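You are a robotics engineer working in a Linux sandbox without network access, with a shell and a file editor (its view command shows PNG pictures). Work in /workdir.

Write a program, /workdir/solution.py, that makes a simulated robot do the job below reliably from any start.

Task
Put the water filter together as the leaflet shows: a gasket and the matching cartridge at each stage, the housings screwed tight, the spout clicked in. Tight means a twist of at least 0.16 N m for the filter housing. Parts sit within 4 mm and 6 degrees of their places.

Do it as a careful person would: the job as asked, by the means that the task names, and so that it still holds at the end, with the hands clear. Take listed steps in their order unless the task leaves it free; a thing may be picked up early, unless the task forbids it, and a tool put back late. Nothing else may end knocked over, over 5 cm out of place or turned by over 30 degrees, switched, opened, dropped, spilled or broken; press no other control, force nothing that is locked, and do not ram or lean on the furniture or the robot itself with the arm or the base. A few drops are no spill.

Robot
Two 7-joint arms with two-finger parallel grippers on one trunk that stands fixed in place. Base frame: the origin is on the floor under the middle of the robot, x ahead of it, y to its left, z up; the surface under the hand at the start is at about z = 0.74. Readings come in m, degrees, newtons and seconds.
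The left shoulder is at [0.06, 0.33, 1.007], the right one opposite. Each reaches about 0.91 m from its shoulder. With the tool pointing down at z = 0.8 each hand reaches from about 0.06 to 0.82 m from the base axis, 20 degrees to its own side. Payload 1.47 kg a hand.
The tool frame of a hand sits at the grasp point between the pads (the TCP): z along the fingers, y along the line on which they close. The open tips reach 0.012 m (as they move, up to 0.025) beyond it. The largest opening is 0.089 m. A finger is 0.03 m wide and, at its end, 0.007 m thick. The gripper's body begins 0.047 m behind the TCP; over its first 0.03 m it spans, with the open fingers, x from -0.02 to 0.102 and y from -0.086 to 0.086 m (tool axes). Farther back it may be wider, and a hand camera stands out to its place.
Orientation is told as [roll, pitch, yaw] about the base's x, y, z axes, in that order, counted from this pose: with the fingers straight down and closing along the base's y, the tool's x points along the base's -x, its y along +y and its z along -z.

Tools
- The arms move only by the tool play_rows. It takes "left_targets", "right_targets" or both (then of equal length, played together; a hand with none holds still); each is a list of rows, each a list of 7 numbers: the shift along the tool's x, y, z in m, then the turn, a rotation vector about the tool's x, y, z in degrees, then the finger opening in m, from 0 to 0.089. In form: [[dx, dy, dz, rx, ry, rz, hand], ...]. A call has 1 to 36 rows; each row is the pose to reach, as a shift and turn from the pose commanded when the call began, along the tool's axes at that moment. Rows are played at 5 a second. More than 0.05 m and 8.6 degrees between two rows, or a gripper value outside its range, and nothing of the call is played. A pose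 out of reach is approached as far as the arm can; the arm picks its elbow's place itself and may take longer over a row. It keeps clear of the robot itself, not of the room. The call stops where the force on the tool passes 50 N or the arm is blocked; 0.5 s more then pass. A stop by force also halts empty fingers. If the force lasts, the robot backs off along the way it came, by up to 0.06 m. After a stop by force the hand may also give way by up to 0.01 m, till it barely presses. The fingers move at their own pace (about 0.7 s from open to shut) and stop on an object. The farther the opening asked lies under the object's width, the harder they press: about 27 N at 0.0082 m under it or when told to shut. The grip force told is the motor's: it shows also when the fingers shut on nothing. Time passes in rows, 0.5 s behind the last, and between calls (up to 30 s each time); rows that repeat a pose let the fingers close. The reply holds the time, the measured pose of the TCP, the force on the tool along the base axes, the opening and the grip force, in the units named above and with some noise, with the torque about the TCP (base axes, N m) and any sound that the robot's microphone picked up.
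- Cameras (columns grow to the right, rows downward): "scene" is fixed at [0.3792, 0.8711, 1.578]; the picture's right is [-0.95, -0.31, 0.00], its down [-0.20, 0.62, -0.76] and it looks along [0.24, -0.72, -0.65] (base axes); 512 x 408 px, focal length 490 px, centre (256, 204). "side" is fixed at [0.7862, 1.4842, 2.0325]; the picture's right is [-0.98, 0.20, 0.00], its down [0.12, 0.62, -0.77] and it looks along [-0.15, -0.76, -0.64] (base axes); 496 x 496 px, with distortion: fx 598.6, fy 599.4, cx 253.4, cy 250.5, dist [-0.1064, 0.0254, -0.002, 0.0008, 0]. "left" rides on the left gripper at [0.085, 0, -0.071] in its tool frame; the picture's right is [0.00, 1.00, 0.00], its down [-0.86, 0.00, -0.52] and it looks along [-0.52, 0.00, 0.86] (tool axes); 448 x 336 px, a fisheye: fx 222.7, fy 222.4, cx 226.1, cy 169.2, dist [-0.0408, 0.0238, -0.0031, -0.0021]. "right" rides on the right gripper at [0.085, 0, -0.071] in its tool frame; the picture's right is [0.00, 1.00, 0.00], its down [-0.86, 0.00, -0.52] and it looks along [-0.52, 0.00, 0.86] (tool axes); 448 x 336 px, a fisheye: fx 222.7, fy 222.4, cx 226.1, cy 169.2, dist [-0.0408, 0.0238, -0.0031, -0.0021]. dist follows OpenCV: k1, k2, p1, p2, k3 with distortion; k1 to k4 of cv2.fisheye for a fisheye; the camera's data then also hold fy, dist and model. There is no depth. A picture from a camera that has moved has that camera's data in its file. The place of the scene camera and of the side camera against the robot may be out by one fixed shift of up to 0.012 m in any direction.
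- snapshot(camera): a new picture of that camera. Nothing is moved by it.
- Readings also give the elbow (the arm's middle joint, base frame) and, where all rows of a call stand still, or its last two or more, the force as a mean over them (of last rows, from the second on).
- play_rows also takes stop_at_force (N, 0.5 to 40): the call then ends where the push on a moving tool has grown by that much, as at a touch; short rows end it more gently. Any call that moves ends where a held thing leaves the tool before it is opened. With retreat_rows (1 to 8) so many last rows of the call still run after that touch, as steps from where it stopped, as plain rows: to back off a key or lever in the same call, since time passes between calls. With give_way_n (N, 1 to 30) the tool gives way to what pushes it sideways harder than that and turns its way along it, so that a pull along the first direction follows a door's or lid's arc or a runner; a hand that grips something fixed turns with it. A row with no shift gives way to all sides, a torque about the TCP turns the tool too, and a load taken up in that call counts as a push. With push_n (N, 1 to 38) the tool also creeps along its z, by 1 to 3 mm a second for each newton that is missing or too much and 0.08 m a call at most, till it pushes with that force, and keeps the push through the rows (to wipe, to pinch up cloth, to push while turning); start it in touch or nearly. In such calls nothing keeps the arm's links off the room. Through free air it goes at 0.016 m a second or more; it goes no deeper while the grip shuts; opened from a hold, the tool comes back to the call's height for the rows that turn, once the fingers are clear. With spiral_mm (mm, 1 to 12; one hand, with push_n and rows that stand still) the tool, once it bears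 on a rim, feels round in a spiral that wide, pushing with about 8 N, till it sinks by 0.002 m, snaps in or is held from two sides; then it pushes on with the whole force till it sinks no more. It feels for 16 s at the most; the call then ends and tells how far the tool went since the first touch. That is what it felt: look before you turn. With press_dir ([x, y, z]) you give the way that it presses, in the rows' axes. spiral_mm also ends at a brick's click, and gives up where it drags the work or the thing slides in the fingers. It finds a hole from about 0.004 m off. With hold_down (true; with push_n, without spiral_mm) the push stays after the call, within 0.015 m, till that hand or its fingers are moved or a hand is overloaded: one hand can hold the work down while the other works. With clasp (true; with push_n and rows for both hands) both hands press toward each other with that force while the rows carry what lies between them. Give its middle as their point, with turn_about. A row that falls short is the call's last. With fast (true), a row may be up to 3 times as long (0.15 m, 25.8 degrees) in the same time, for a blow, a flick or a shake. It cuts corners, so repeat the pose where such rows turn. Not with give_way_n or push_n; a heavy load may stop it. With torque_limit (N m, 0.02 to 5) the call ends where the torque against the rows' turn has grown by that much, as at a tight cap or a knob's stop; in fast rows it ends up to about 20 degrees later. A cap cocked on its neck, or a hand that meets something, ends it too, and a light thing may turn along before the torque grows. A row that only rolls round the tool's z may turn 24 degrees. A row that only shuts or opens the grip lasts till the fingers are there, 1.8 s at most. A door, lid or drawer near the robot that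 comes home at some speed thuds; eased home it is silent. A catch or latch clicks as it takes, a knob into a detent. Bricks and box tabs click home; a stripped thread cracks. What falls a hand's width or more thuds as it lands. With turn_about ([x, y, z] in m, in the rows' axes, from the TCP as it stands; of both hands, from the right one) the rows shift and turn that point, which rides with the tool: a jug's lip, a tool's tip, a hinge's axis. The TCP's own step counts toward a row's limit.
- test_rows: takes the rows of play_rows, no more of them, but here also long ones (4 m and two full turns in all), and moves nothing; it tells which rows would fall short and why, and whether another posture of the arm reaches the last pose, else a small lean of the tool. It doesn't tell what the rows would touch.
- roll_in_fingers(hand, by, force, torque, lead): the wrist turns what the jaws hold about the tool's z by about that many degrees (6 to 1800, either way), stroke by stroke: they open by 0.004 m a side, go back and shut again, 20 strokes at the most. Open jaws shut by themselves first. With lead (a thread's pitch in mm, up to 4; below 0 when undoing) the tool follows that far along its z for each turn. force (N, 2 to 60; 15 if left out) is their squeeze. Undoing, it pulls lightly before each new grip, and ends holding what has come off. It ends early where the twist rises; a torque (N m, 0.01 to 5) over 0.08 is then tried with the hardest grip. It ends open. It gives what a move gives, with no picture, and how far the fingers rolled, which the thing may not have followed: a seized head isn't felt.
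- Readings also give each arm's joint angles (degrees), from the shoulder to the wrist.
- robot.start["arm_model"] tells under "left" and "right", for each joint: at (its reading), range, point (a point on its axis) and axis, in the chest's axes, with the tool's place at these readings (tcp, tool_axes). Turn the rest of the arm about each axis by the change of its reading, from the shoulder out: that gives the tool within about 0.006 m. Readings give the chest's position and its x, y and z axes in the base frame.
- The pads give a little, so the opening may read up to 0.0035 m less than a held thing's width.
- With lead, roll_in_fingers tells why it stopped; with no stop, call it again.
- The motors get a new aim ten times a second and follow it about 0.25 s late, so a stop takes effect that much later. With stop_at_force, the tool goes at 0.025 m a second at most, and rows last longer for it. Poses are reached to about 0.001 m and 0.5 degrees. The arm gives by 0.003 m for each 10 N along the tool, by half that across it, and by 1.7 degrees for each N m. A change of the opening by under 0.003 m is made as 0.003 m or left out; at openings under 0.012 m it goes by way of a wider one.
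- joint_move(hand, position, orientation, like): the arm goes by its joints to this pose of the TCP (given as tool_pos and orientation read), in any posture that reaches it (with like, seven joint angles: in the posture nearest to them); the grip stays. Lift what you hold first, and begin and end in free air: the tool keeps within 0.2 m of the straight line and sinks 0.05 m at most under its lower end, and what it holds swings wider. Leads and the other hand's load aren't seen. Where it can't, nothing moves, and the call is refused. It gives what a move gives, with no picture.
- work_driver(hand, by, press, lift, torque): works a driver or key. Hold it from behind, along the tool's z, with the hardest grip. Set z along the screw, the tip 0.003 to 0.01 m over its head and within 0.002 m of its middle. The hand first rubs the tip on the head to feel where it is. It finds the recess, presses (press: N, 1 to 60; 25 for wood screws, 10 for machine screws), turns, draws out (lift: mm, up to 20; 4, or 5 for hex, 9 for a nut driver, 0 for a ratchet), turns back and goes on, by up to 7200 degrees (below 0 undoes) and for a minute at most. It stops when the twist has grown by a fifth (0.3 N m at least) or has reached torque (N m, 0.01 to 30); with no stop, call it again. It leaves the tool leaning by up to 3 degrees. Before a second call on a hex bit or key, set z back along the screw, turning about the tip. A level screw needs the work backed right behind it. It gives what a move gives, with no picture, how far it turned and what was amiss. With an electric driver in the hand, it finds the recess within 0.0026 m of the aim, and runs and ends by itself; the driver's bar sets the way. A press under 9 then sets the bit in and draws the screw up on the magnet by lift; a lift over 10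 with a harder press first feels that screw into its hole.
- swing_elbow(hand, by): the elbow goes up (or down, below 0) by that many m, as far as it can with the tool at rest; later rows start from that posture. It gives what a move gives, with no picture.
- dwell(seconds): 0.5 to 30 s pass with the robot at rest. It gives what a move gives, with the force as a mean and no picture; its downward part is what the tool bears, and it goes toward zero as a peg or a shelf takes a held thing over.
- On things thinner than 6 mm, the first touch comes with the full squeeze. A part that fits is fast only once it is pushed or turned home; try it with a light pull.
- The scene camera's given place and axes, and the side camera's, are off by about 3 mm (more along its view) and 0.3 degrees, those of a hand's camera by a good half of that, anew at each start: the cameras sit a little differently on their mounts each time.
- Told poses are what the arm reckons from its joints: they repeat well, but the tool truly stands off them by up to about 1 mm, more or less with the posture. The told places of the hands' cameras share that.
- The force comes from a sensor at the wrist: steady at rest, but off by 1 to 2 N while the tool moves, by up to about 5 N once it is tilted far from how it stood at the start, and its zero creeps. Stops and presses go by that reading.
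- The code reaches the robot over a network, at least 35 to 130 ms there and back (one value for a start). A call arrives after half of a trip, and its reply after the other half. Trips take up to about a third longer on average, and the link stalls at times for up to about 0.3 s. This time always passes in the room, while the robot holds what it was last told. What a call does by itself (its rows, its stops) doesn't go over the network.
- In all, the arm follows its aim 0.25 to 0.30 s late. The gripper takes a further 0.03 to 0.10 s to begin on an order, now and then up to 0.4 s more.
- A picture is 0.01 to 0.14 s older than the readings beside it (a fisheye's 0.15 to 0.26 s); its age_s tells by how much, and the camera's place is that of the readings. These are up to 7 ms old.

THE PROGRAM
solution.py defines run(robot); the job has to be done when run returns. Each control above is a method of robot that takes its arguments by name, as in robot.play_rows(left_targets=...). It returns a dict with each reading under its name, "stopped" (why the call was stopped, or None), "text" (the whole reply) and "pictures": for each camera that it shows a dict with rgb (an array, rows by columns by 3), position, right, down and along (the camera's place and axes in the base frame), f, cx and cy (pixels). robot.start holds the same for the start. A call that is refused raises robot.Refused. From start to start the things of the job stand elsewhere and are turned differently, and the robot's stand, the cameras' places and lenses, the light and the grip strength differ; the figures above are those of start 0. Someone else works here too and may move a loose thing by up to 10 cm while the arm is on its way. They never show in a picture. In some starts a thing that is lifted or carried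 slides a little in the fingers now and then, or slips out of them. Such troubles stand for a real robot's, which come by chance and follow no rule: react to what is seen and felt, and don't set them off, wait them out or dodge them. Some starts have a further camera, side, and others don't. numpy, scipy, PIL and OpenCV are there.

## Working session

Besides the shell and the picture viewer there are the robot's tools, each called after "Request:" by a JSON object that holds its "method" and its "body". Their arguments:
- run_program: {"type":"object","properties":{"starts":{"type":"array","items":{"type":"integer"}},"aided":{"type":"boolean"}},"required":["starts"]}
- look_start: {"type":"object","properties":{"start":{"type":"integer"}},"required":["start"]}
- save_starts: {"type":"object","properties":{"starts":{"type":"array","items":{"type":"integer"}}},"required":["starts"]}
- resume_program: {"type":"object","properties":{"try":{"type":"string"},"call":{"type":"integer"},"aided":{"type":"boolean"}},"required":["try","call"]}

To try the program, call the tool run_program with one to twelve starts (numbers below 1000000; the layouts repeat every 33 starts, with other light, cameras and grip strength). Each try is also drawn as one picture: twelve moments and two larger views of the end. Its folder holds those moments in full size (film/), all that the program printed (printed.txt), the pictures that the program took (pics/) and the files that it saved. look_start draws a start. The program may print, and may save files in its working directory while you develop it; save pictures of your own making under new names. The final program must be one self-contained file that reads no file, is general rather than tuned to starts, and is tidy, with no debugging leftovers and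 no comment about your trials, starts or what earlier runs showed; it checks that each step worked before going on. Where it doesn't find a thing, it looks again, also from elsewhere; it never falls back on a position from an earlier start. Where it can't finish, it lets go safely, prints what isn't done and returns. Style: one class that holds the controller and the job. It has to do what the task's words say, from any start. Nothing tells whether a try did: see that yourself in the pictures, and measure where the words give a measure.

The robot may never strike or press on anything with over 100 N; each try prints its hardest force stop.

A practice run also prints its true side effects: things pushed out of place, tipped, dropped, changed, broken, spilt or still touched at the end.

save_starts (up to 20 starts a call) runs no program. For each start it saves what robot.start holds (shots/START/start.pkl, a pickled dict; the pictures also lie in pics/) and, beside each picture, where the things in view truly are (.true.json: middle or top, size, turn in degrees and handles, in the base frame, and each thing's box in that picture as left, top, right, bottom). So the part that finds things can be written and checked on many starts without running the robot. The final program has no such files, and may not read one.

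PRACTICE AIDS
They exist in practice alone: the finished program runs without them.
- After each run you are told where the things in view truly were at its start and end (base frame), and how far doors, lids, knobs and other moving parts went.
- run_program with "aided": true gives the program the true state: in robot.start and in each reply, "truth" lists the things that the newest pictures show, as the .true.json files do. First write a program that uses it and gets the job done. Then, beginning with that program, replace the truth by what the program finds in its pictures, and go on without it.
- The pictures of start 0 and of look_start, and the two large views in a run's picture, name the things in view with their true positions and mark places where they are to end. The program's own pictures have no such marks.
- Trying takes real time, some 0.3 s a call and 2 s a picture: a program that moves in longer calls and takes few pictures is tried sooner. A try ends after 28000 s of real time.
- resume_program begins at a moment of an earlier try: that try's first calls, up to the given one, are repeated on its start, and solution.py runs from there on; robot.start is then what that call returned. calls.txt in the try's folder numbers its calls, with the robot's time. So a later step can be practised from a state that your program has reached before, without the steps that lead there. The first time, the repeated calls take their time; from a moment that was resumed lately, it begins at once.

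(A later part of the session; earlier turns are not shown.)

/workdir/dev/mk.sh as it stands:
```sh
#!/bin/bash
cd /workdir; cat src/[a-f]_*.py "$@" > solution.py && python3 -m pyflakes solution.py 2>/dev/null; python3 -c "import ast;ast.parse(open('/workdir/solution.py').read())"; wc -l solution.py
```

```bash
cd /workdir; sed -n 900,1290p solution.py
```

```text
        _, _, upper_arm, _, forearm, wrist, _ = self.joints(hand)
        return abs(upper_arm) > 80 or abs(forearm) > 110 or wrist < 10

    def parking(self, hand):
        twist = np.clip(self.twist_now(hand), 30, 330)
        return PARKING[hand], tool_frame(bearing(PARKING[hand] - SHOULDER[hand]) + twist)

    def way_up(self, hand, aside):
        """The poses of a step to the hand's own side, and from there up into free air."""
        p, frame = self.aim[hand]
        out = p + [0, side_of(hand) * aside, 0]
        top = self.drawn_in(hand, at_height(out, PARKING[hand][2]), frame[:, 2])
        return [(place, frame) for a, b in ((p, out), (out, top))
                for place in np.linspace(a, b, 2 + int(np.linalg.norm(b - a) / 0.03))[1:]]

    def straighten(self, hand):
        """Brings the arm into its usual posture. It is folded first, since a stretched one would swing wide.

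        A low elbow can meet the trunk as the hand rises, and then a step aside makes room for it.
        """
        p, frame = self.aim[hand]
        ways = (self.way_up(hand, aside) for aside in (0, 0.06, 0.12, 0.18) if p[2] < 0.98)
        free = (way for way in ways if self.clearance(hand, way, self.bulk(hand)).min() > 0 and self.arm_can(hand, way))
        way = next(free, self.way_up(hand, 0))
        self.follow(hand, way)
        self.glide(hand, self.drawn_in(hand, way[-1][0], frame[:, 2], FOLDED_STRETCH), rest=1)
        self.swing_to(hand, *self.parking(hand))

    def park(self, hand):
        if not self.load[hand] and np.linalg.norm(self.aim[hand][0] - PARKING[hand]) > 0.02:
            if not self.travel(hand, *self.parking(hand)):
                self.straighten(hand)

    # ------------------------------------------------------------------ seeing

    def look(self, hand):
        picture = self.command("snapshot", camera=hand)["pictures"][hand]
        view = new_view(picture, self.pose(hand), self.gap(hand))
        remount(view, self.mounting[hand])
        return view

    def look_from(self, hand, p, frame):
        """The view from this pose in a list, which is empty if the hand can't get there."""
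        self.park(other(hand))
        return [self.look(hand)] if self.travel(hand, self.drawn_in(hand, p, frame[:, 2]), frame) else []

    def look_at(self, hand, target, yaw, distance, steepness):
        """Looks at the target from `steepness` above the level, clear of the fingers."""
        frame = tool_frame(yaw, max(0.0, 70 - steepness))
        eye = target + distance * (np.sin(np.radians(steepness)) * UP - np.cos(np.radians(steepness)) * heading(yaw))
        return self.look_from(hand, eye - frame @ CAMERA_PLACE, frame)

    def occluders(self, part):
        return self.things(part) + [self.held(hand) for hand in HANDS if self.load[hand]]

    def borne_out(self, part, views, others, searching=False):
        """Whether the views prove the part. More is asked in a search than in a look at where it should be."""
        if not views:
            return False
        if not searching:
            return score_of(part, views, others) > PROOF[part.kind][2]
        (share, edges, contrast), (least_edges, least_contrast, _) = evidence(part, views, others), PROOF[part.kind]
        is_unmistakable = part.kind == "housing" and edges > 0.66
        return share > 0.15 and (is_unmistakable or edges > least_edges and contrast > least_contrast)

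    def known(self, kind):
        return [thing for thing in self.loose if thing.kind == kind]

    def forget(self, part):
        self.loose = [thing for thing in self.loose if thing is not part]

    def tray_under(self, p):
        return next((tray for tray in self.known("tray") if distance_to(tray, at_height(p, TABLE)) < 0.001), None)

    def floor_under(self, points):
        """The height of the table, or of the base or tray on it, under each point."""
        return TABLE + np.max([high * (plan < 0) for thing in (self.base, *self.known("tray"))
                               for plan, _, high in prisms_of(thing, *local_coordinates(thing, points))], 0)

    def rest(self, part):
        """Lets a ring, or a round part that seems about upright, come to rest on what is under it."""
        tray, level = self.tray_under(part.foot), lean_of(part) < 6
        square = tray.axes if tray else np.eye(3)
        if level:
            part.foot, part.axes = at_height(middle(part), part.foot[2]), square
        rim = part.foot + 0.9 * SIZE[part.kind][0] * heading(np.arange(0, 360, 5.0)) @ part.axes.T
        floor = self.floor_under(rim)
        if part.kind == "gasket":
            part.axes = turn_between(UP, part.axes[:, 2]) @ square
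            part.foot[2] += max((rise for rise in floor - rim[:, 2] if abs(rise) < 0.005), default=0.0)
        elif level:
            part.foot[2] = min((floor.min(), RIB_TOP if tray else BOSS_TOP), key=lambda z: abs(z - part.foot[2]))

    def locate(self, part, views):
        """Fits a resting thing to the views, and tells whether it is really there."""
        others, in_holder = self.occluders(part), part.kind == "spout" and lean_of(part) < 25
        if part.kind in ("base", "tray"):
            refine(part, views, (0.004, 0.004, 0, 0, 0, 2), (6, 3, 2, 2), others)
        elif in_holder and lean_of(part) < 6:
            refine(part, views, (0.002, 0.002, 0.0005, 1, 1, 3), (3, 2, 2), others)
        else:
            if len(views) > 1:
                if part.kind == "gasket":
                    rings = [part] + [new_part("gasket", part.foot, turn(way, 13)) for way in heading(ALL_ROUND[::4])]
                    part.foot, part.axes = pose_of(best_fit(rings, views, (0.005, 0.005, 0.004, 6, 6, 1), others))
                for _ in range(1 + (lean_of(part) > 45)):
                    refine(part, views, (0.005, 0.005, 0.003, 4, 4, 6), others=others)
                self.rest(part)
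            refine(part, views, (0.003, 0.003, 0.0002, 0, 0, 3 * (lean_of(part) > 45)), others=others)
        return self.borne_out(part, views, others, searching=len(views) > 1 and not in_holder)

    def crowds(self, part):
        """Whether the thing would lie where another one is, on the table's edge or in the leaflet."""
        if part.kind == "tray":
            return any(distance_to(thing, part.foot) < 0.05 for thing in (self.base, *self.known("tray")))
        spheres, centre, brink = part_spheres(part), middle(part), TABLE_FRONT + 0.027 - 0.022 * abs(part.axes[0, 2])
        if not brink < centre[0] < LEAFLET_FOOT - 0.014 or spheres[:, 0].max() > LEAFLET_FOOT + 0.004:
            return True
        return any(np.linalg.norm(middle(thing) - centre) < 0.02
                   or (distance_to(thing, spheres[:, :3]) - spheres[:, 3]).min() < -0.004
                   for thing in self.things() if thing.kind != "tray")

    def rests_well(self, part):
        """Whether a cartridge or housing is neither sunk in nor in the air; one that lies needs two supports."""
        spheres = part_spheres(part)
        gaps = self.room(spheres[:, :3]) - spheres[:, 3]
        halves = np.array_split(gaps, 2 if lean_of(part) > 45 else 1)
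        return gaps.min() > -0.012 and all(half.min() < 0.008 for half in halves)

    def is_plausible(self, part):
        return not self.crowds(part) and (part.kind not in CYLINDERS or self.rests_well(part))

    def candidates(self, kind, scans):
        """Where a thing of this kind may be, each with the views that show the place."""
        if kind == "spout":
            for tray, (views, low, high) in product(self.known("tray"), scans):
                if (low < tray.foot[:2]).all() and (tray.foot[:2] < high).all():
                    yield best_fit(spouts_in_holder(tray), views, (0.002, 0.002, 0.004, 3, 3, 8), self.things()), views
        found = [(score, part, views) for views, low, high in scans for score, part in guesses(kind, views, low, high)]
        tried = []
        for _, part, views in sorted(found, key=lambda entry: -entry[0])[:300]:
            is_new = all(np.linalg.norm(middle(part) - p) > 0.008 for p in tried)
            if is_new and len(tried) < 12 and self.is_plausible(part):
                tried.append(middle(part))
                yield part, views

    def sort_ends(self, housing, views):
        """A lying housing as it really lies. Its white ends look much alike, so one may be taken for the other."""
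        length = SIZE["housing"][1]
        in_line = [new_part("housing", along(housing, way * (length - 0.016)), housing.axes) for way in (1, -1)]
        in_line = [part for part in in_line if self.locate(part, views) and self.is_plausible(part)]
        housing = best_fit([housing, *in_line], views, np.zeros(6), self.things())
        if has_cap_at_foot(housing, views, self.things()):
            housing = new_part("housing", along(housing, length), housing.axes * [1, -1, -1])
            self.locate(housing, views)
        return housing

    def take_stock(self, scans):
        """Checks the known things against the scans, and looks in them for the missing ones."""
        for thing, (views, low, high) in product(list(self.loose), scans):
            if (low < thing.foot[:2]).all() and (thing.foot[:2] < high).all() and not self.locate(thing, views):
                self.forget(thing)
        for kind in COUNT:
            for part, views in self.candidates(kind, scans) if self.missing(kind) else ():
                if self.locate(part, views) and self.is_plausible(part):
                    self.loose.append(self.sort_ends(part, views) if is_lying_housing(part) else part)
                if not self.missing(kind):
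                    break

    def missing(self, kind):
        accounted_for = self.loose + self.fitted + [load for load in self.load.values() if load]
        return COUNT[kind] - sum(thing.kind == kind for thing in accounted_for)

    def scan(self, offset, yaws, distance, ahead):
        """Views of one part of the table from several sides, and the corners of that part."""
        y = self.table_middle + offset
        hand = "left" if y > 0 else "right"
        centre = np.array([ahead if offset else ahead - 0.08, y, 0.77])
        views = [view for yaw in yaws for view in self.look_at(hand, centre, side_of(hand) * yaw, distance, 62)]
        if len(views) < 2:
            raise RuntimeError("the table can't be looked over")
        return views, np.array([TABLE_FRONT + 0.005, y - 0.2]), np.array([LEAFLET_FOOT + 0.02, y + 0.2])

    def search(self, kind, near):
        """Looks over the table, first round `near`, till all things of this kind are found.

        Each search begins from other sides than the one before.
        """
        offsets = sorted((-0.35, 0, 0.35), key=lambda offset: abs(self.table_middle + offset - near[1]))
        self.viewpoints = self.viewpoints[::-1]
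        for viewpoints, offset in product(self.viewpoints[::-1], offsets):
            if self.missing(kind):
                self.take_stock([self.scan(offset, *viewpoints)])
        if not self.known(kind):
            raise RuntimeError(f"no {kind} is to be found")

    def find_base(self, hand):
        side = side_of(hand)
        for y, yaw in ((0.1, 0), (0.2, -20), (0.0, 20)):
            views = self.look_from(hand, np.array([0.48, side * y, 1.03]), tool_frame(side * yaw, 12))
            bases = [new_part("base", *pose_of(self.base))] if self.base else []
            bases += [base for _, base in guesses("base", views, (0.5, -0.25), (0.8, 0.25))[:5]] if views else []
            others = self.occluders(self.base)
            for base in bases:
                refine(base, views, (0.01, 0.01, 0, 0, 0, 3), (8, 5, 3, 2), others)
            bases = [base for base in bases if self.borne_out(base, views, others, searching=True)]
            if bases:
                self.base = max(bases, key=lambda base: score_of(base, views, others))
                return views
        raise RuntimeError("the filter's base is not to be found")

    def check_base(self, hand):
        """Fits the base anew to what this hand sees of it, which also takes out most of the arm's own error."""
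        views = [self.look(hand)]
        if evidence(self.base, views, self.occluders(self.base))[0] > 0.2 and not self.locate(self.base, views):
            self.find_base(hand)
            raise RuntimeError("the base is not where it was")
        return views

    def fit_load(self, hand, views, slides, swings, play):
        """The best fit of the load to the views, among these slides and swings in the fingers, and its score."""
        (p, frame), others = self.pose(hand), self.things()
        pads, across = p + 0.012 * frame[:, 2], frame[:, 1]
        parts = [moved(self.load[hand], (pads + swung @ (p - pads - slide * UP), swung @ frame))
                 for slide, swung in product(slides, [turn(across, swing) for swing in swings])]
        sideways = unit(np.cross(across, parts[0].axes[:, 2]))
        part = best_fit(parts, views, (0.0025, 0.0007, play, 0.7, 2.5, 0.5), others,
                        np.c_[sideways, across, np.cross(sideways, across)])
        return moved(part, inverse((p, frame))), score_of(part, views, others)

    def load_has_shifted(self, hand, views):
        """Whether the load has plainly slid or swung in the fingers; if so, it is known anew."""
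        score = self.fit_load(hand, views, [0], [0], 0.001)[1]
        if score < PROOF[self.load[hand].kind][2] + 0.1:
            load, better = self.fit_load(hand, views, np.arange(-0.006, 0.031, 0.006), range(-40, 41, 5), 0.003)
            if better > max(score + 0.25, PROOF[load.kind][2]):
                self.load[hand] = load
                return True
        return False

    def inspect_load(self, hand):
        """Finds how the load really sits in the fingers. Tells whether that is about as it was.

        The fingers hide the spout, and the palm a part that is held by its side: the other hand looks at those too.
        """
        load, views = self.load[hand], [self.look(hand)]
        if load.kind == "spout" or angle_between(load.axes[:, 2], -UP) > 35:
            for view in self.look_at(other(hand), middle(self.held(hand)), 58 * side_of(hand), 0.32, 30):
                mask_gripper(view, self.pose(hand), self.gap(hand))
                views.append(view)
            self.park(other(hand))
        shifted = load.kind != "gasket" and self.load_has_shifted(hand, views)
        if load.kind == "gasket":
            fitted, score = self.fit_load(hand, views, (0, 0.005, -0.005), (0, -6, 6, -14, 14), 0.003)
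        elif len(views) > 1:
            fitted, score = self.fit_load(hand, views, (0, -0.006, 0.006, -0.012, 0.012), (0, -3, 3, -7, 7), 0.003)
        else:
            fitted, score = self.fit_load(hand, views, [0], [0], 0.0005)
        if score > PROOF[load.kind][2]:
            self.load[hand] = fitted
        return not shifted

    def calibrate(self, hand):
        """Finds the base, and how the camera really sits on the hand, by turning the hand over the base."""
        views = self.find_base(hand)
        self.table_middle = self.base.foot[1]
        side = side_of(hand)
        p = np.array([self.base.foot[0] - 0.025, self.table_middle + side * 0.05, 0.925])
        frames = [tool_frame(bearing(p - SHOULDER[hand]) + 180 + side * twist) for twist in range(160, -161, -80)]
        views += self.look_from(hand, p, frames[0])
        views += [self.look(hand) for frame in frames[1:] if self.swing_to(hand, p, frame)]
        spread = (0.01, 0.01, 0.0007, 0.2, 0.2, 3)
        self.mounting[hand] += refine(self.base, views, spread, (8, 5, 3, 2, 2), camera_spread=1)
        self.base = new_part("base", at_height(self.base.foot, TABLE), turn(UP, bearing(self.base.axes[:, 0])))
        if len(views) < 4 or not self.borne_out(self.base, views, (), searching=True):
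            raise RuntimeError(f"the {hand} camera doesn't agree with its hand")

    def read_labels(self):
        """The cartridge that each stage takes, by the coloured marks on the base's front, or else as on the leaflet."""
        marks = np.array([[self.on_base(stage + y, z, -BASE_HALF[0]) for y in (0.029, 0.033) for z in (0.756, 0.76)]
                          for stage in STAGES])
        for hand, yaw in (("left", 0), ("left", -20), ("right", 15)):
            for view in self.look_at(hand, marks.mean((0, 1)), yaw, 0.22, 40):
                pixels = project(view, marks)
                light, blue = (sample(image, pixels).mean(1) for image in (view.rgb.max(-1), view.maps["blue"]))
                darkest = np.argmin(light + 255 * (blue == blue.max()))
                if blue.max() > 0.5 and light[darkest] < 0.6 * light.max():
                    return [{darkest: "carbon", blue.argmax(): "mineral"}.get(i, "sediment") for i in range(3)]
        return CARTRIDGES

    def survey(self):
        scans = []
        for hand, offset in (("right", -0.35), ("left", 0.35)):
            self.calibrate(hand)
            scans.append(self.scan(offset, *VIEWPOINTS[0]))
        self.take_stock(scans)
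        self.cartridges = self.read_labels()

    # ------------------------------------------------------------------ choosing grips

    def effort(self, hand, p, frame, rise, load, ignore):
        """How awkward it is to stand at this pose, to rise from it and to back off; infinite if it can't be done."""
        crosswise, twist = self.crosswise(hand, p, frame[:, 2]), self.twist(hand, p, frame)
        if crosswise > 0.75 or not self.reaches(hand, p + rise * UP, frame) or not self.reaches(hand, p, frame):
            return np.inf
        poses = [(p + way, frame) for way in (0, rise / 2 * UP, rise * UP, -0.03 * frame[:, 2], -0.06 * frame[:, 2])]
        room = self.clearance(hand, poses, gripper_spheres(OPENINGS[grasp_of(load)][0]), ignore).min()
        if room < 0.0015:
            return np.inf
        setbacks = sum(who == hand and np.linalg.norm(place - p) < 0.15 and np.trace(axes.T @ frame) > 2.8
                       for who, place, axes in self.setbacks)
        return (2500 * max(0.0, 0.012 - room) + 25 * crosswise ** 2 + 15 * setbacks
                + 0.02 * abs(twist - self.twist_now(hand)) + 0.3 * max(0.0, abs(twist - 180) - 160))

    def grip(self, part, drop, aside, spin, lean):
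        """The part as a load, held so that the fingertips are clear of what it rests on."""
        frame, (wide, _, width) = tool_frame(spin, lean), OPENINGS[WALL if aside else part.kind]
        point = aside * frame[:, 1] + [-0.012 * (part.kind == "spout" and abs(lean) < 45), 0, SIZE[part.kind][1] - drop]
        p, axes = chained(pose_of(part), (point, frame))
        sweep = np.outer((1, -1), np.linspace(width / 2 + 0.003, wide / 2 + 0.008, 8)).ravel()
        tips = p + lattice(np.linspace(-0.016, 0.016, 10), sweep, [0.012], 0)[:, :3] @ axes.T
        height = (tips[:, 2] - self.floor_under(tips)).min() - 0.001
        depth = tip_reach(width) - 0.012 - height / max(-axes[2, 2], 0.1)
        depth = max(depth + 0.001, 0.018) if aside else np.clip(depth, 0, 0.022)
        return new_part(part.kind, *inverse((point - depth * frame[:, 2], frame)))

    def placements(self, hand, load, berth, steepest):
        """The poses of the tool that put this load at the berth, the handiest first."""
        foot, found = berth.foot + 0.03 * UP * (grasp_of(load) == WALL), []
        if angle_between(load.axes[:, 2], -UP) <= steepest:
            for spin in berth.spins:
                pose = tool_for(new_part(load.kind, foot, self.base.axes @ turn(UP, spin)), load)
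                found.append((self.effort(hand, *pose, berth.hover - foot[2], load, berth.support), pose))
        return handiest(found)

    def lift_for(self, part):
        """How far a part has to rise to be clear of what it stands on or in."""
        on_base = distance_to(self.base, at_height(part.foot, BASE_TOP)) < 0.001
        return max(0.06 if part.kind == "spout" else 0.02, (HEIGHTS[part.kind][0] - part.foot[2]) * on_base)

    def grip_effort(self, hand, part, load):
        """How awkward it is to take the part as this load; a ring also has to lie well between the pads."""
        (p, frame), by_wall = tool_for(part, load), grasp_of(load) == WALL
        shallowness = max(0.0, middle(load)[2]) * (part.kind == "gasket")
        if shallowness > 0.029:
            return np.inf
        doubt = 2000 * shallowness + 40 * by_wall + 100 * (shallowness > (0.026 if by_wall else 0.021))
        return (self.effort(hand, p, frame, self.lift_for(part), load, part) + doubt
                + 40 * abs(frame[2, 1]) + 30 * np.linalg.norm(p - SHOULDER[hand]))

    def plans(self, part, berth, steepest):
        """The hands and holds that take the part to the berth, if there is one, the handiest first."""
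        found = []
        for drop, aside, lean, spins in HOLDS[part.kind]:
            uphill = {spin: part.axes[2] @ tool_frame(spin, lean) for spin in spins}
            loads = [self.grip(part, drop, aside, spin, lean) for spin, (_, closing, fingers) in uphill.items()
                     if abs(lean) <= steepest and fingers < -0.68 and abs(closing) < 0.3]
            for hand in HANDS:
                picks = [(self.grip_effort(hand, part, load) + 0.4 * abs(lean), load) for load in loads]
                for effort, load in sorted(picks, key=lambda entry: entry[0])[:2]:
                    if effort < np.inf and (not berth or self.placements(hand, load, berth, steepest)):
                        found.append((effort, (hand, load)))
        return handiest(found)

    def berth(self, kind, y, any_way_round=False):
        """The place on the base that a part is carried to."""
        hover, z = HEIGHTS[kind]
        return SimpleNamespace(kind=kind, y=y, foot=self.on_base(y, BOSS_TOP if kind == "gasket" else z), hover=hover,
                               spins=ALL_ROUND if any_way_round or kind != "spout" else [0], support=self.base)

    def free_spots(self, kind):
        """Places on the table in front of the base where there is room for a part, and both hands can reach it."""
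        spots = [np.array([TABLE_FRONT + 0.085, y, TABLE]) for y in (0, -0.08, 0.08, -0.15, 0.15, -0.22, 0.22)]
        return [SimpleNamespace(kind=kind, foot=p, hover=TABLE + 0.025, spins=ALL_ROUND, support=None) for p in spots
                if min(distance_to(thing, p + 0.01 * UP) for thing in self.things()) > 0.05]

    def stands(self, kind):
        """Places where a part can stand while the hand takes a new hold."""
        return [self.berth(kind, SOCKET, any_way_round=True)] if kind == "spout" else self.free_spots(kind)

    # ------------------------------------------------------------------ taking and carrying

    def approach(self, hand, part, load, back):
        """Stands `back` behind the grip and looks at the part once more. Tells whether the hand got there."""
        p, frame = tool_for(part, load)
        views = self.look_from(hand, p - back * frame[:, 2], frame)
        if views and not self.locate(part, views):
            self.forget(part)
            raise RuntimeError(f"the {part.kind} is not where it was")
        if is_lying_housing(part) and has_cap_at_foot(part, views, self.occluders(part)):
            self.forget(part)
```

```bash
cd /workdir; sed -n 1290,1670p solution.py
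```

```text
            self.forget(part)
            raise RuntimeError("the housing lies the other way round")
        return bool(views)

    def close_on(self, hand, grasp, p, frame):
        """Puts the open fingers round a part, and shuts them; for a ring's wall they go on to what it lies on."""
        (wide, shut, width), fingers = OPENINGS[grasp], frame[:, 2]
        self.settle(hand, p - 0.035 * fingers, frame)
        self.shift(hand, (0.0375 if grasp == WALL else 0.035) * fingers, step=0.005, rest=1, stop_at_force=6)
        if (p - self.pose(hand)[0]) @ fingers > 0.003:
            raise RuntimeError(f"the fingers met something on their way to the {grasp}")
        self.set_fingers(hand, shut, rest=4)
        too_stiff = grasp == "gasket" and self.readings[hand + "_finger_force"] > 8
        if not self.grips(hand) or abs(self.gap(hand) - width) > 0.005 or too_stiff:
            self.set_fingers(hand, wide)
            raise RuntimeError(f"the fingers missed the {grasp}")

    def lift(self, hand):
        """Lifts the load clear. A housing that has met its thread would take the base along, and is let go."""
        part = self.held(hand)
        rise = self.lift_for(part)
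        guard = {"stop_at_force": 4} if part.kind == "housing" and rise > 0.06 and lean_of(part) < 15 else {}
        if self.shift(hand, rise * UP, step=0.01, **guard)["stopped"]:
            self.let_go(hand)
            raise RuntimeError("the housing holds on to the base")

    def is_round_boss(self, part, y):
        """Whether this is a ring that lies round the boss of that stage, or hangs on it."""
        return part.kind == "gasket" and np.linalg.norm((part.foot - self.on_base(y, TABLE))[:2]) < 0.017

    def fetch(self, berth):
        """Picks up a part for the berth, with a grip that serves there or else at a stand. Gives the hand."""
        kind = berth.kind
        if self.missing(kind):
            self.search(kind, self.last_seen)
        parts = sorted((part for part in self.known(kind) if not any(self.is_round_boss(part, y) for y in STAGES)),
                       key=lambda part: (lean_of(part) > 45, np.linalg.norm(part.foot - berth.foot)))
        goals = [(berth, 26)] + [(stand, 110) for stand in self.stands(kind)[:2]] + [(None, 110)]
        for (goal, steepest), part in product(goals, parts):
            self.last_seen = part.foot
            for hand, load in self.plans(part, goal, steepest)[:5]:
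                self.opening[hand] = OPENINGS[grasp_of(load)][0]
                near = all(self.approach(hand, part, load, back) for back in (0.13, 0.06))
                if near and self.arm_can(hand, [tool_for(part, load)]):
                    self.forget(part)
                    self.close_on(hand, grasp_of(load), *tool_for(part, load))
                    self.load[hand] = load
                    self.lift(hand)
                    return hand
        self.loose = [thing for thing in self.loose if thing.kind != kind]
        raise RuntimeError(f"there is no way to take the {kind}")

    def upright_at(self, hand, foot, frame=None):
        """The pose of the tool, near `frame`, at which its load stands upright with its foot at this place."""
        frame = self.aim[hand][1] if frame is None else frame
        frame = turn_between(frame @ self.load[hand].axes[:, 2], UP) @ frame
        return foot - frame @ self.load[hand].foot, frame

    def prove_hold(self, hand, berth):
        """Touches the table with the load to learn how far it has slid, and looks how it leans.

        Tells whether the hold is good enough to go on with.
        """
        spots = sorted(self.free_spots(berth.kind), key=lambda spot: abs(spot.foot[1] - berth.foot[1]))
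        for spot, (_, frame) in product(spots[:3], self.placements(hand, self.load[hand], berth, 32)[:3]):
            if self.travel(hand, *self.upright_at(hand, spot.foot + 0.028 * UP, frame)):
                slide = self.touch(hand, TABLE)
                self.shift(hand, 0.02 * UP, step=0.01, rest=2)
                return self.inspect_load(hand) and slide < 0.006
        return False

    def hover(self, hand, berth, steepest=32):
        """Holds the load right over its berth. Tells whether this hold allows that.

        A part that can roll is raised over the base's front edge: should it fall there, it tips forward
        and can't roll towards the edge of the table.
        """
        ledge = self.on_base(berth.y, BASE_TOP + 0.012, -BASE_HALF[0] - SIZE[berth.kind][0] / 2)
        for _, frame in self.placements(hand, self.load[hand], berth, steepest)[:4]:
            if berth.kind in CYLINDERS:
                self.travel(hand, *self.upright_at(hand, ledge, frame))
            if self.travel(hand, *self.upright_at(hand, at_height(berth.foot, berth.hover), frame)):
                self.glide(hand, rest=1)
                views = self.check_base(hand)
                if berth.kind == "spout":
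                    self.inspect_load(hand)
                elif berth.kind in CYLINDERS and self.load_has_shifted(hand, views):
                    return False
                self.settle(hand, *self.upright_at(hand, self.on_base(berth.y, berth.hover)))
                return True
        return False

    def touch(self, hand, level):
        """Lowers the load onto a surface at this height. Gives how much lower it hangs than was thought."""
        slide = self.lower(hand, level - 0.014) - level
        self.load[hand].foot = self.load[hand].foot - slide * self.pose(hand)[1][2]
        return slide

    def lower(self, hand, z, step=0.002, force=4):
        """Lowers the load till its foot is at this height or it touches. Gives the height of its foot."""
        self.shift(hand, (z - self.held(hand).foot[2]) * UP, step=step, rest=1, stop_at_force=force)
        return self.held(hand).foot[2]

    def let_go(self, hand):
        """Opens the fingers and draws them off the part. Gives the part."""
        part, grasp = self.held(hand), grasp_of(self.load[hand])
        self.last_seen, self.load[hand] = part.foot, None
        self.set_fingers(hand, OPENINGS[grasp][0], rest=3)
        self.withdraw(hand)
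        return part

    def withdraw(self, hand, back=0.06):
        p, frame = self.aim[hand]
        self.glide(hand, self.drawn_in(hand, p - back * frame[:, 2], frame[:, 2]), step=0.012, rest=1)

    def set_down(self, hand):
        """Stands the load on a free spot of the table, or the spout loosely in its socket."""
        load = self.load[hand]
        for stand in self.stands(load.kind):
            if load.kind == "spout":
                if self.hover(hand, stand, 115):
                    self.find_socket(hand)
                    self.loose.append(self.let_go(hand))
                    return
            elif any(self.travel(hand, p + 0.025 * UP, frame)
                     for p, frame in self.placements(hand, load, stand, 115)[:3]):
                self.glide(hand, rest=1)
                self.inspect_load(hand)
                self.glide(hand, *self.upright_at(hand, stand.foot + 0.015 * UP), rest=1)
                self.lower(hand, TABLE - 0.015)
                self.loose.append(new_part(load.kind, at_height(self.let_go(hand).foot, TABLE)))
                return
        self.lay_down(hand)

    def lay_down(self, hand):
        """Puts the load on a free spot of the table as it hangs, with its top towards the robot if it lies."""
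        load, frame = self.load[hand], self.aim[hand][1]
        if lean_of(self.held(hand)) > 45:
            frame = turn(UP, 180 - bearing(frame @ load.axes[:, 2])) @ frame
        spheres = part_spheres(moved(load, (0 * UP, frame)))
        lowest = at_height(spheres.mean(0), (spheres[:, 2] - spheres[:, 3]).min())
        for spot in self.free_spots(load.kind):
            if self.travel(hand, spot.foot + 0.025 * UP - lowest, frame):
                self.lower(hand, self.held(hand).foot[2] - 0.035)
                self.loose.append(self.let_go(hand))
                return
        raise RuntimeError("there is no place to put the part down")

    def bring(self, berth):
        """Gets a part to hover over the berth, taking a new hold on the way if need be. Gives the hand."""
        for _ in range(4):
            hand = next((hand for hand in HANDS if self.load[hand]), None) or self.fetch(berth)
            if (berth.kind not in CYLINDERS or self.prove_hold(hand, berth)) and self.hover(hand, berth):
                return hand
            self.set_down(hand)
        raise RuntimeError(f"the {berth.kind} can't be brought to its place")

    # ------------------------------------------------------------------ the job

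    def seen_at(self, kind, y, views):
        """The part that the views show in or on this place of the base; None if they show none.

        One view doesn't tell the height of a tall part, which then is the one that was felt.
        """
        seat, others = self.seat(kind, y), self.things()
        parts, spread = [seat], (0.002, 0.002, 0.0005, 1, 1, 1)
        if kind == "gasket" or len(views) > 1:
            parts.append(new_part(kind, seat.foot + 0.006 * UP, seat.axes))
            spread = (0.003, 0.003, 0.004, 5, 5, 1)
        if kind == "gasket":
            parts += [new_part(kind, seat.foot + 0.008 * UP + off * heading(yaw), turn(heading(yaw + 90), 18))
                      for off, yaw in product((0.002, 0.007, 0.012), np.arange(0, 360, 45.0))]
        part = best_fit(parts, views, spread, others)
        return part if self.borne_out(part, views, others) else None

    def sits(self, part, y):
        off = middle(part) - middle(self.seat(part.kind, y))
        is_fast = part.kind != "spout" or "snap" in self.heard
        return is_fast and max(np.hypot(*off[:2]), abs(off[2])) < 0.004 and lean_of(part) < 6

    def nearer_hand(self, y):
        return "left" if self.on_base(y, TABLE)[1] > 0 else "right"

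    def fit(self, kind, y, put_in):
        """Brings a part to its place and puts it in, unless one that was lost from sight is there already."""
        part = None
        self.loose = [thing for thing in self.loose if not self.is_round_boss(thing, y)]
        if self.missing(kind):
            hand, target = self.nearer_hand(y), middle(self.seat(kind, y))
            views = [view for yaw in (-30, 30) for view in self.look_at(hand, target, yaw, 0.25, 55)]
            self.check_base(hand)
            part = self.seen_at(kind, y, views)
        if not part:
            hand = self.bring(self.berth(kind, y))
            put_in(hand, y)
            self.let_go(hand)
            part = self.seen_at(kind, y, [self.look(hand)])
        if part and kind == "gasket" and not self.sits(part, y):
            part = self.ease_down(part, y)
        if not part or not self.sits(part, y):
            self.loose += [part] if part and kind != "gasket" else []
            raise RuntimeError(f"the {kind} is not seen to sit in its place")
        self.fitted.append(moved(self.seat(kind, y), inverse(pose_of(self.base))))

    def lower_tips(self, hand, z, step):
        """Lowers the load till the fingertips are at this height."""
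        spheres, (p, frame) = gripper_spheres(self.gap(hand)), self.pose(hand)
        tips = p[2] + (spheres[:, :3] @ frame[2] - spheres[:, 3]).min()
        self.lower(hand, self.held(hand).foot[2] - (tips - z), step)

    def put_gasket_in(self, hand, y):
        """A ring that is held across is an oval, and round again once it is down over the spigot.

        One that is held by its wall is let go just over the boss, where the inner finger meets the spigot.
        """
        by_wall = grasp_of(self.load[hand]) == WALL
        if not by_wall:
            self.lower_tips(hand, BOSS_TOP + 0.003, 0.005)
            self.glide(hand, rest=2)
            if self.gap(hand) < 0.05:
                raise RuntimeError("the gasket isn't round")
        self.inspect_load(hand)
        self.settle(hand, *self.upright_at(hand, self.on_base(y, self.held(hand).foot[2])))
        self.lower_tips(hand, SPIGOT_TOP - 0.004 if by_wall else BASE_TOP + 0.002, 0.002)

    def ease_down(self, ring, y):
        """Nudges the low side of a ring that hangs on its boss inwards and presses it down. Gives the ring as it is."""
        def tips_at(p, z, gap):
            return at_height(p, z + tip_reach(gap))

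        hand, low = self.nearer_hand(y), unit(at_height(ring.axes[:, 2], 0))
        wide, snug, narrow = 0.066, 0.0575, 0.047
        frame = min((tool_frame(bearing(low) + spin) for spin in (90, -90)),
                    key=lambda frame: abs(self.twist(hand, ring.foot, frame) - 180))
        self.opening[hand] = wide
        if not self.look_from(hand, tips_at(ring.foot, 0.83, wide), frame):
            raise RuntimeError("the gasket is out of reach")
        self.check_base(hand)
        boss = self.on_base(y, TABLE)
        self.glide(hand, tips_at(ring.foot, BASE_TOP + 0.002, snug), step=0.005, stop_at_force=4)
        self.opening[hand] = snug
        self.glide(hand, tips_at(boss - 0.0025 * low, BASE_TOP + 0.002, snug), step=0.002, rest=2)
        self.opening[hand] = wide - 0.002
        self.glide(hand, tips_at(boss, BASE_TOP + 0.002, snug), rest=1)
        self.shift(hand, 0.025 * UP, step=0.01)
        self.set_fingers(hand, narrow)
        self.glide(hand, tips_at(boss, BASE_TOP + 0.004, narrow), step=0.003, stop_at_force=4)
        self.withdraw(hand, 0.03)
        self.opening[hand] = OPENINGS["gasket"][0]
        self.withdraw(hand, 0.03)
        return self.seen_at("gasket", y, [self.look(hand)])

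    def sink(self, hand, z):
        """Lowers the load towards its seat at this height. Gives how far above that it stops."""
        self.lower(hand, z + 0.025, step=0.005)
        return self.lower(hand, z - 0.008) - z

    def put_cartridge_in(self, hand, _):
        """A cartridge that bears on the spigot feels for the way in."""
        if 0.007 < self.sink(hand, BOSS_TOP) < 0.022:
            self.glide(hand, rest=4, push_n=8, spiral_mm=4, press_dir=self.down(hand))
        if self.held(hand).foot[2] > BOSS_TOP + 0.007:
            raise RuntimeError("the cartridge doesn't go down to its seat")

    def put_housing_on(self, hand, _):
        """A housing that is down over its cartridge stays there; screwing it on shows whether it has met its thread."""
        if self.sink(hand, HEIGHTS["housing"][1]) > 0.05:
            raise RuntimeError("the housing doesn't go over its cartridge")

    def find_socket(self, hand):
        """Touches the socket's rim with the spout, then tries places round its middle till the stem goes in.

        The stem's place is well known along the line on which the fingers close, and less well across it.
        """
        closing = unit(at_height(self.aim[hand][1][:, 1], 0))
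        across, over = np.cross(UP, closing), self.on_base(SOCKET, SOCKET_TOP + 0.006)
        self.settle(hand, *self.upright_at(hand, at_height(over + 0.008 * closing, HEIGHTS["spout"][0])))
        self.touch(hand, SOCKET_TOP)
        for i, j in sorted(product(range(-4, 5), (0, 1, -1)), key=lambda place: np.hypot(place[0], 1.5 * place[1])):
            self.shift(hand, (over[2] - self.held(hand).foot[2]) * UP)
            self.settle(hand, *self.upright_at(hand, over + 0.0018 * (i * across + j * closing)))
            if self.lower(hand, SOCKET_TOP - 0.008, force=8) < SOCKET_TOP - 0.006:
                self.lower(hand, SOCKET_TOP - 0.02)
                return
        raise RuntimeError("the spout doesn't go into its socket")

    def put_spout_in(self, hand, _):
        self.find_socket(hand)
        self.heard = ""
        for _ in range(3):
            if "snap" not in self.heard:
                self.glide(hand, rest=5, push_n=19, press_dir=self.down(hand))
        self.shift(hand, ARM_GIVE * self.readings[hand + "_wrist_force"][2] * UP, step=0.004)
        if "snap" not in self.heard:
            raise RuntimeError("the spout doesn't click in")

    def fit_gasket(self, stage):
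        self.fit("gasket", STAGES[stage], self.put_gasket_in)

    def fit_cartridge(self, stage):
        self.fit(self.cartridges[stage], STAGES[stage], self.put_cartridge_in)

    def fit_housing(self, stage):
        self.fit("housing", STAGES[stage], self.put_housing_on)

    def fit_spout(self):
        self.fit("spout", SOCKET, self.put_spout_in)

    def screw_housing(self, stage):
        y, z = STAGES[stage], HEIGHTS["housing"][1] + SIZE["housing"][1] - 0.012
        hand = self.nearer_hand(y)
        frame = tool_frame(bearing(self.on_base(y, z) - SHOULDER[hand]) + 270)
        self.park(other(hand))
        self.opening[hand] = OPENINGS["housing"][0]
        if not self.travel(hand, self.on_base(y, z + 0.05), frame):
            raise RuntimeError("the housing is out of reach")
        self.check_base(hand)
        self.close_on(hand, "housing", self.on_base(y, z), frame)
        reply = self.command("roll_in_fingers", hand=hand, by=1800, force=20, torque=TIGHT_TORQUE, lead=THREAD_PITCH)
        self.aim[hand], self.opening[hand] = self.pose(hand), OPENINGS["housing"][0]
        self.withdraw(hand)
        self.rolled[y] += abs(reply["fingers rolled"])
        if "torque asked for" not in (reply["stopped"] or "") or self.rolled[y] < 0.75 * THREAD_ANGLE:
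            raise RuntimeError("the housing isn't screwed down")

    def recover(self):
        """Takes the hands up and away from whatever went wrong."""
        for hand in HANDS:
            if self.load[hand]:
                if self.held(hand).foot[2] < HEIGHTS[self.load[hand].kind][0] - 0.002:
                    self.lift(hand)
            elif self.aim[hand][0][2] < 1.0:
                if self.grips(hand):
                    self.set_fingers(hand, min(WIDE_OPEN, self.gap(hand) + 0.018))
                self.withdraw(hand, 0.08)

    def attempt(self, step, *arguments):
        """Runs a step till it works, within reason, shunning the poses in which it failed. Tells whether it did."""
        troubles, self.setbacks = (RuntimeError, ValueError, self.robot.Refused), []
        for _ in range(10):
            try:
                step(*arguments)
                return True
            except troubles as trouble:
                print(f"Trouble: {trouble}.")
            self.setbacks += [(hand, *self.aim[hand]) for hand in HANDS]
            with suppress(*troubles):
                self.recover()
        return False

    def clear_hands(self, put_away):
        for hand in HANDS:
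            if self.load[hand]:
                put_away(hand)
            self.park(hand)

    def steps(self):
        stages = list(enumerate(("left", "middle", "right")))
        return [("find the parts", self.survey),
                *[(f"seat the {name} gasket", self.fit_gasket, i) for i, name in stages[::-1]],
                *[(f"seat the {name} cartridge", self.fit_cartridge, i) for i, name in stages[::-1]],
                *[(f"{verb} the {name} housing", step, i) for i, name in stages
                  for verb, step in (("put on", self.fit_housing), ("tighten", self.screw_housing))],
                ("click the spout in", self.fit_spout)]

    def assemble(self):
        steps = self.steps()
        while steps and self.attempt(*steps[0][1:]):
            steps.pop(0)
        if not any(self.attempt(self.clear_hands, put_away) for put_away in (self.set_down, self.lay_down)):
            steps.append(("take the hands clear",))
        left_over = ", ".join(step[0] for step in steps)
        print(f"Not done: {left_over}." if steps else "The water filter is put together.")


def run(robot):
    FilterAssembler(robot).assemble()
```

```bash
cd /workdir; ls runs/071_start386/pics | grep png | tail -40 | tr '\n' ' '; tail -90 runs/071_start386/calls.txt | tr '\n' ';'; cat dev/dbg3.py; cat dev/rs.py
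```

```text
669_right.png 673_right.png 677_right.png 678_right.png 682_right.png 685_right.png 688_right.png 691_right.png 696_right.png 697_right.png 700_right.png 705_right.png 708_right.png 711_right.png 715_right.png 719_right.png 720_right.png 724_right.png 727_right.png 730_right.png 734_right.png 738_right.png 739_right.png 742_right.png 747_right.png 750_right.png 753_right.png 757_right.png 761_right.png 762_right.png 766_right.png 770_right.png 773_right.png 776_right.png 780_right.png 781_right.png 784_right.png 789_right.png 792_right.png 795_right.png 653 1181.0 s play_rows;654 1181.1 s snapshot;655 1181.2 s test_rows;656 1183.2 s play_rows;657 1183.2 s snapshot;658 1196.4 s play_rows;659 1196.5 s test_rows;660 1199.7 s play_rows;661 1199.7 s snapshot;662 1199.8 s test_rows;663 1204.4 s play_rows;664 1208.8 s play_rows;665 1208.8 s snapshot;666 1208.9 s snapshot;667 1209.2 s test_rows;668 1213.8 s play_rows;669 1218.6 s play_rows;670 1218.6 s snapshot;671 1218.7 s test_rows;672 1220.7 s play_rows;673 1220.8 s snapshot;674 1220.9 s test_rows;675 1222.8 s play_rows;676 1222.9 s snapshot;677 1234.2 s test_rows;678 1236.8 s play_rows;679 1236.8 s snapshot;680 1236.9 s test_rows;681 1241.5 s play_rows;682 1245.9 s play_rows;683 1246.0 s snapshot;684 1246.1 s snapshot;685 1246.4 s test_rows;686 1248.3 s play_rows;687 1248.3 s snapshot;688 1248.5 s test_rows;689 1253.0 s play_rows;690 1257.6 s play_rows;691 1258.6 s play_rows;692 1258.7 s snapshot;693 1258.8 s test_rows;694 1260.7 s play_rows;695 1260.8 s snapshot;696 1260.9 s test_rows;697 1262.8 s play_rows;698 1262.9 s snapshot;699 1276.5 s play_rows;700 1276.6 s test_rows;701 1279.8 s play_rows;702 1279.8 s snapshot;703 1279.9 s test_rows;704 1284.5 s play_rows;705 1288.9 s play_rows;706 1289.0 s snapshot;707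 1289.0 s snapshot;708 1289.3 s test_rows;709 1293.9 s play_rows;710 1298.7 s play_rows;711 1298.7 s snapshot;712 1298.8 s test_rows;713 1300.8 s play_rows;714 1300.8 s snapshot;715 1300.9 s test_rows;716 1302.9 s play_rows;717 1303.0 s snapshot;718 1313.5 s test_rows;719 1316.1 s play_rows;720 1316.1 s snapshot;721 1316.3 s test_rows;722 1320.8 s play_rows;723 1325.2 s play_rows;724 1325.3 s snapshot;725 1325.4 s snapshot;726 1325.7 s test_rows;727 1327.4 s play_rows;728 1327.5 s snapshot;729 1327.7 s test_rows;730 1332.2 s play_rows;731 1336.8 s play_rows;732 1337.8 s play_rows;733 1337.8 s snapshot;734 1337.9 s test_rows;735 1339.9 s play_rows;736 1340.0 s snapshot;737 1340.1 s test_rows;738 1342.1 s play_rows;739 1342.2 s snapshot;740 1356.7 s play_rows;741 1356.8 s test_rows;742 1359.2 s play_rows;

import pickle, builtins, time, traceback, re
def log(*a):
    with open('log.txt','a') as f: builtins.print(*a,file=f)
np.set_printoptions(precision=1,suppress=True,linewidth=200)
def mm(v): return '['+' '.join('%.1f'%(1000*x) for x in np.atleast_1d(v))+']'
def print(*a): log('!!',*a); builtins.print(*a)
class Dbg(FilterAssembler):
    def __init__(s,robot):
        super().__init__(robot); s.views=[]; s.tag=''; s.truth=[]; s.ncall=0; s.tv=0; s.states={}; s.nc=0
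    def t(s): return '%d/%d'%(s.readings['time_s'],s.ncall)
    def squeeze(s,h): return s.readings[h+'_finger_force']
    def J(s,h): return 'J'+str([int(j) for j in s.joints(h)])
    def command(s,name,**k):
        r=super().command(name,**k); s.ncall+=1
        if name=='snapshot':
            s.truth=r.get('truth') or []; h=k['camera']
            p=dict(r['pictures'][h]); p['rgb']=cv2.imencode('.png',p['rgb'])[1]
            s.views.append(dict(tag=s.tag,hand=h,pic=p,pose=s.pose(h),gap=s.gap(h),truth=s.truth,mount=s.mounting[h].copy(),load=s.load[h] and vars(s.load[h]).copy(),oload=s.load[other(h)] and vars(s.held(other(h))).copy(),opose=s.pose(other(h)),ogap=s.gap(other(h)),things=[vars(t).copy() for t in s.things()],t=s.t()))
        heard=[l for l in r['text'].split('\n') if l.startswith('heard') or 'leant' in l or 'touch' in l and 'stopped' not in l]
        if heard: log('  ',s.t(),name,heard)
        if r['stopped'] and 'changed by as much' not in r['stopped']: log('  ',s.t(),name,'STOP',r['stopped'][:160])
        if name=='roll_in_fingers': log('  ',s.t(),'rolled',r['fingers rolled'],r['strokes'],mm(s.pose(k['hand'])[0]))
        if 'spiral_mm' in k: log('  ',s.t(),'FEEL')
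        return r
    def err(s,part):
        T=[t for t in s.truth if part.kind in t['name']]
        if not T: return 'tilt %.1f'%lean_of(part)
        c=middle(part)
        if part.kind=='spout': c=c-0.028*part.axes[:,0]
        t=min(T,key=lambda t:np.linalg.norm(np.array(t['centre'])-c)); e=c-t['centre']
        if part.kind in('base','tray'): e[2]=0
        return 'err %s tilt %.1f/%s'%(mm(e),lean_of(part),t['tilt'])+(' yaw %.1f/%s'%(bearing(part.axes[:,0]),t['yaw']+90) if part.kind in('base','tray','spout') else '')
    def borne_out(s,part,views,others,**k):
        ok=super().borne_out(part,views,others,**k)
        if views:
            ev=evidence(part,views,others)
            if ok or len(views)<3 or ev[1]>0.25: log('    ','v%d'%(len(s.views)-1),part.kind,'OK' if ok else 'NO',len(views),'ev %.2f %.2f %.2f'%ev,'sc %.2f'%(ev[1]+ev[2]/2),mm(middle(part)),s.err(part))
        return ok
    def arm_can(s,hand,poses):
        ok=super().arm_can(hand,poses); s.ncall+=1; s.nc+=not ok
        return ok
    def travel(s,hand,p,frame,**k):
        s.nc=0; ok=super().travel(hand,p,frame,**k)
        if not ok or s.nc: log('  ',s.t(),'travel ok' if ok else 'TRAVEL FAILED',hand,mm(p),frame[:,2],'tw %d lag %.1f cannot %d'%(s.twist(hand,p,frame),s.lag(hand),s.nc),s.J(hand))
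        return ok
    def straighten(s,hand):
        a=s.J(hand); super().straighten(hand); log('  ',s.t(),'STRAIGHTEN',hand,a,s.J(hand))
    def swing_to(s,hand,p,frame):
        if not s.tag.startswith('survey'): log('  ',s.t(),'SWING from',hand,s.J(hand),mm(s.pose(hand)[0]),s.pose(hand)[1][:,2])
        return super().swing_to(hand,p,frame)
    def attempt(s,step,*a):
        s.tag=step.__name__+str(a); log(s.t(),s.tag,'cpu %d'%time.process_time())
        s.states[s.ncall]=pickle.dumps({k:v for k,v in vars(s).items() if k not in('robot','views','states','readings','truth','steps')})
        return super().attempt(step,*a)
    def close_on(s,hand,kind,p,frame):
        try: super().close_on(hand,kind,p,frame)
        finally: log('  ',s.t(),'grip',hand,kind,'lean %d twist %d'%(angle_between(frame[:,2],-UP),s.twist(hand,p,frame)),'gap',s.gap(hand),s.squeeze(hand),'miss',mm(s.pose(hand)[0]-p),'Fz',s.readings[hand+'_wrist_force'][2])
    def lower(s,hand,z,*a,**k):
        r=super().lower(hand,z,*a,**k); log('  ',s.t(),'lower to',mm(z),'got',mm(s.held(hand).foot),'F',s.readings[hand+'_wrist_force'],'gap',s.gap(hand),s.squeeze(hand),'lean %d twist %d'%(angle_between(s.aim[hand][1][:,2],-UP),s.twist_now(hand))); return r
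    def inspect_load(s,hand):
        a=s.load[hand]; r=super().inspect_load(hand); b=s.load[hand]
        log('     in hand change',r,mm(b.foot-a.foot),np.degrees(Rotation.from_matrix(b.axes@a.axes.T).as_rotvec())); return r
    def fit_load(s,hand,view,slides,swings,play):
        l,sc=super().fit_load(hand,view,slides,swings,play); p=moved(l,s.pose(hand)); log('       fit_load v%d'%(len(s.views)-1),len(slides),len(swings),'score %.2f'%sc,s.err(p)); return l,sc
    def set_down(s,hand):
        log('  ',s.t(),'SET DOWN'); return super().set_down(hand)
    def scan(s,*a,**k):
        log('  ',s.t(),'scan',a,k); return super().scan(*a,**k)
def go(s,f):
    t0=time.time()
    try: f()
    except Exception: log(traceback.format_exc()); builtins.print('CRASHED')
    finally: log(s.t(),'real %d'%(time.time()-t0)); pickle.dump(s.views,open('views.pkl','wb')); pickle.dump(s.states,open('states.pkl','wb'))
def run(robot):
    s=Dbg(robot); go(s,s.assemble)
"""rs.py RUN CALL [extra.py]: builds solution.py that resumes with the saved state of that run at that call."""
import sys,pickle,base64,subprocess
run,call=sys.argv[1],int(sys.argv[2])
S=pickle.load(open(f'/workdir/runs/{run}/states.pkl','rb'))
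extra=open(sys.argv[3]).read() if len(sys.argv)>3 else 'X=Dbg\n'
open('/workdir/dev/_resume.py','w').write(f'''
import base64
STATE={base64.b64encode(S[call])!r}
{extra}
def run(robot):
    s=X(robot); vars(s).update(pickle.loads(base64.b64decode(STATE)))
    for k,v in vars(X(robot)).items(): vars(s).setdefault(k,v)
    S=s.steps(); names=[x[1].__name__+str(tuple(x[2:])) for x in S]
    S=S[names.index(s.tag):][:getattr(s,'NSTEPS',99)]; s.steps=lambda:S
    go(s,getattr(s,'experiment',s.assemble))
''')
subprocess.run(['dev/mk.sh','dev/dbg3.py','dev/_resume.py'],cwd='/workdir')
```

```bash
cd /workdir/runs/071_start386/pics; ls *.png | tail -62 | tr '\n' ' '; python3 - <<'E'
import cv2,glob,numpy as np
fs=sorted(glob.glob('*.png'))[-62:-38]
ims=[]
for f in fs[:12]:
    im=cv2.imread(f); im=cv2.resize(im,(448,336)); cv2.putText(im,f,(5,20),0,0.6,(0,255,255),2); ims.append(im)
cv2.imwrite('/workdir/view/v1.png',np.vstack([np.hstack(ims[i:i+4]) for i in (0,4,8)]))
E
cat ../printed.txt | head -5; cat $(ls *.json | tail -1) | head -40
```

```text
580_right.png 592_right.png 595_right.png 607_right.png 611_right.png 612_right.png 615_right.png 620_right.png 623_right.png 626_right.png 631_right.png 635_right.png 636_right.png 640_right.png 643_right.png 646_right.png 649_right.png 653_right.png 654_right.png 657_right.png 663_right.png 666_right.png 669_right.png 673_right.png 677_right.png 678_right.png 682_right.png 685_right.png 688_right.png 691_right.png 696_right.png 697_right.png 700_right.png 705_right.png 708_right.png 711_right.png 715_right.png 719_right.png 720_right.png 724_right.png 727_right.png 730_right.png 734_right.png 738_right.png 739_right.png 742_right.png 747_right.png 750_right.png 753_right.png 757_right.png 761_right.png 762_right.png 766_right.png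 770_right.png 773_right.png 776_right.png 780_right.png 781_right.png 784_right.png 789_right.png 792_right.png 795_right.png Trouble: the mineral slipped out of the fingers.
Trouble: the spout slipped out of the fingers.
Trouble: there is no way to take the spout.
Trouble: there is no way to take the spout.
Trouble: there is no way to take the spout.
{"position": [0.7003, -0.2422, 1.0336], "right": [0.8656, -0.5008, 0.002], "down": [-0.3905, -0.6725, 0.6286], "along": [-0.3135, -0.5449, -0.7777], "f": 222.7, "cx": 226.1, "cy": 169.2, "fy": 222.4, "dist": [-0.0408, 0.0238, -0.0031, -0.0021], "model": "fisheye", "age_s": 0.178}
```

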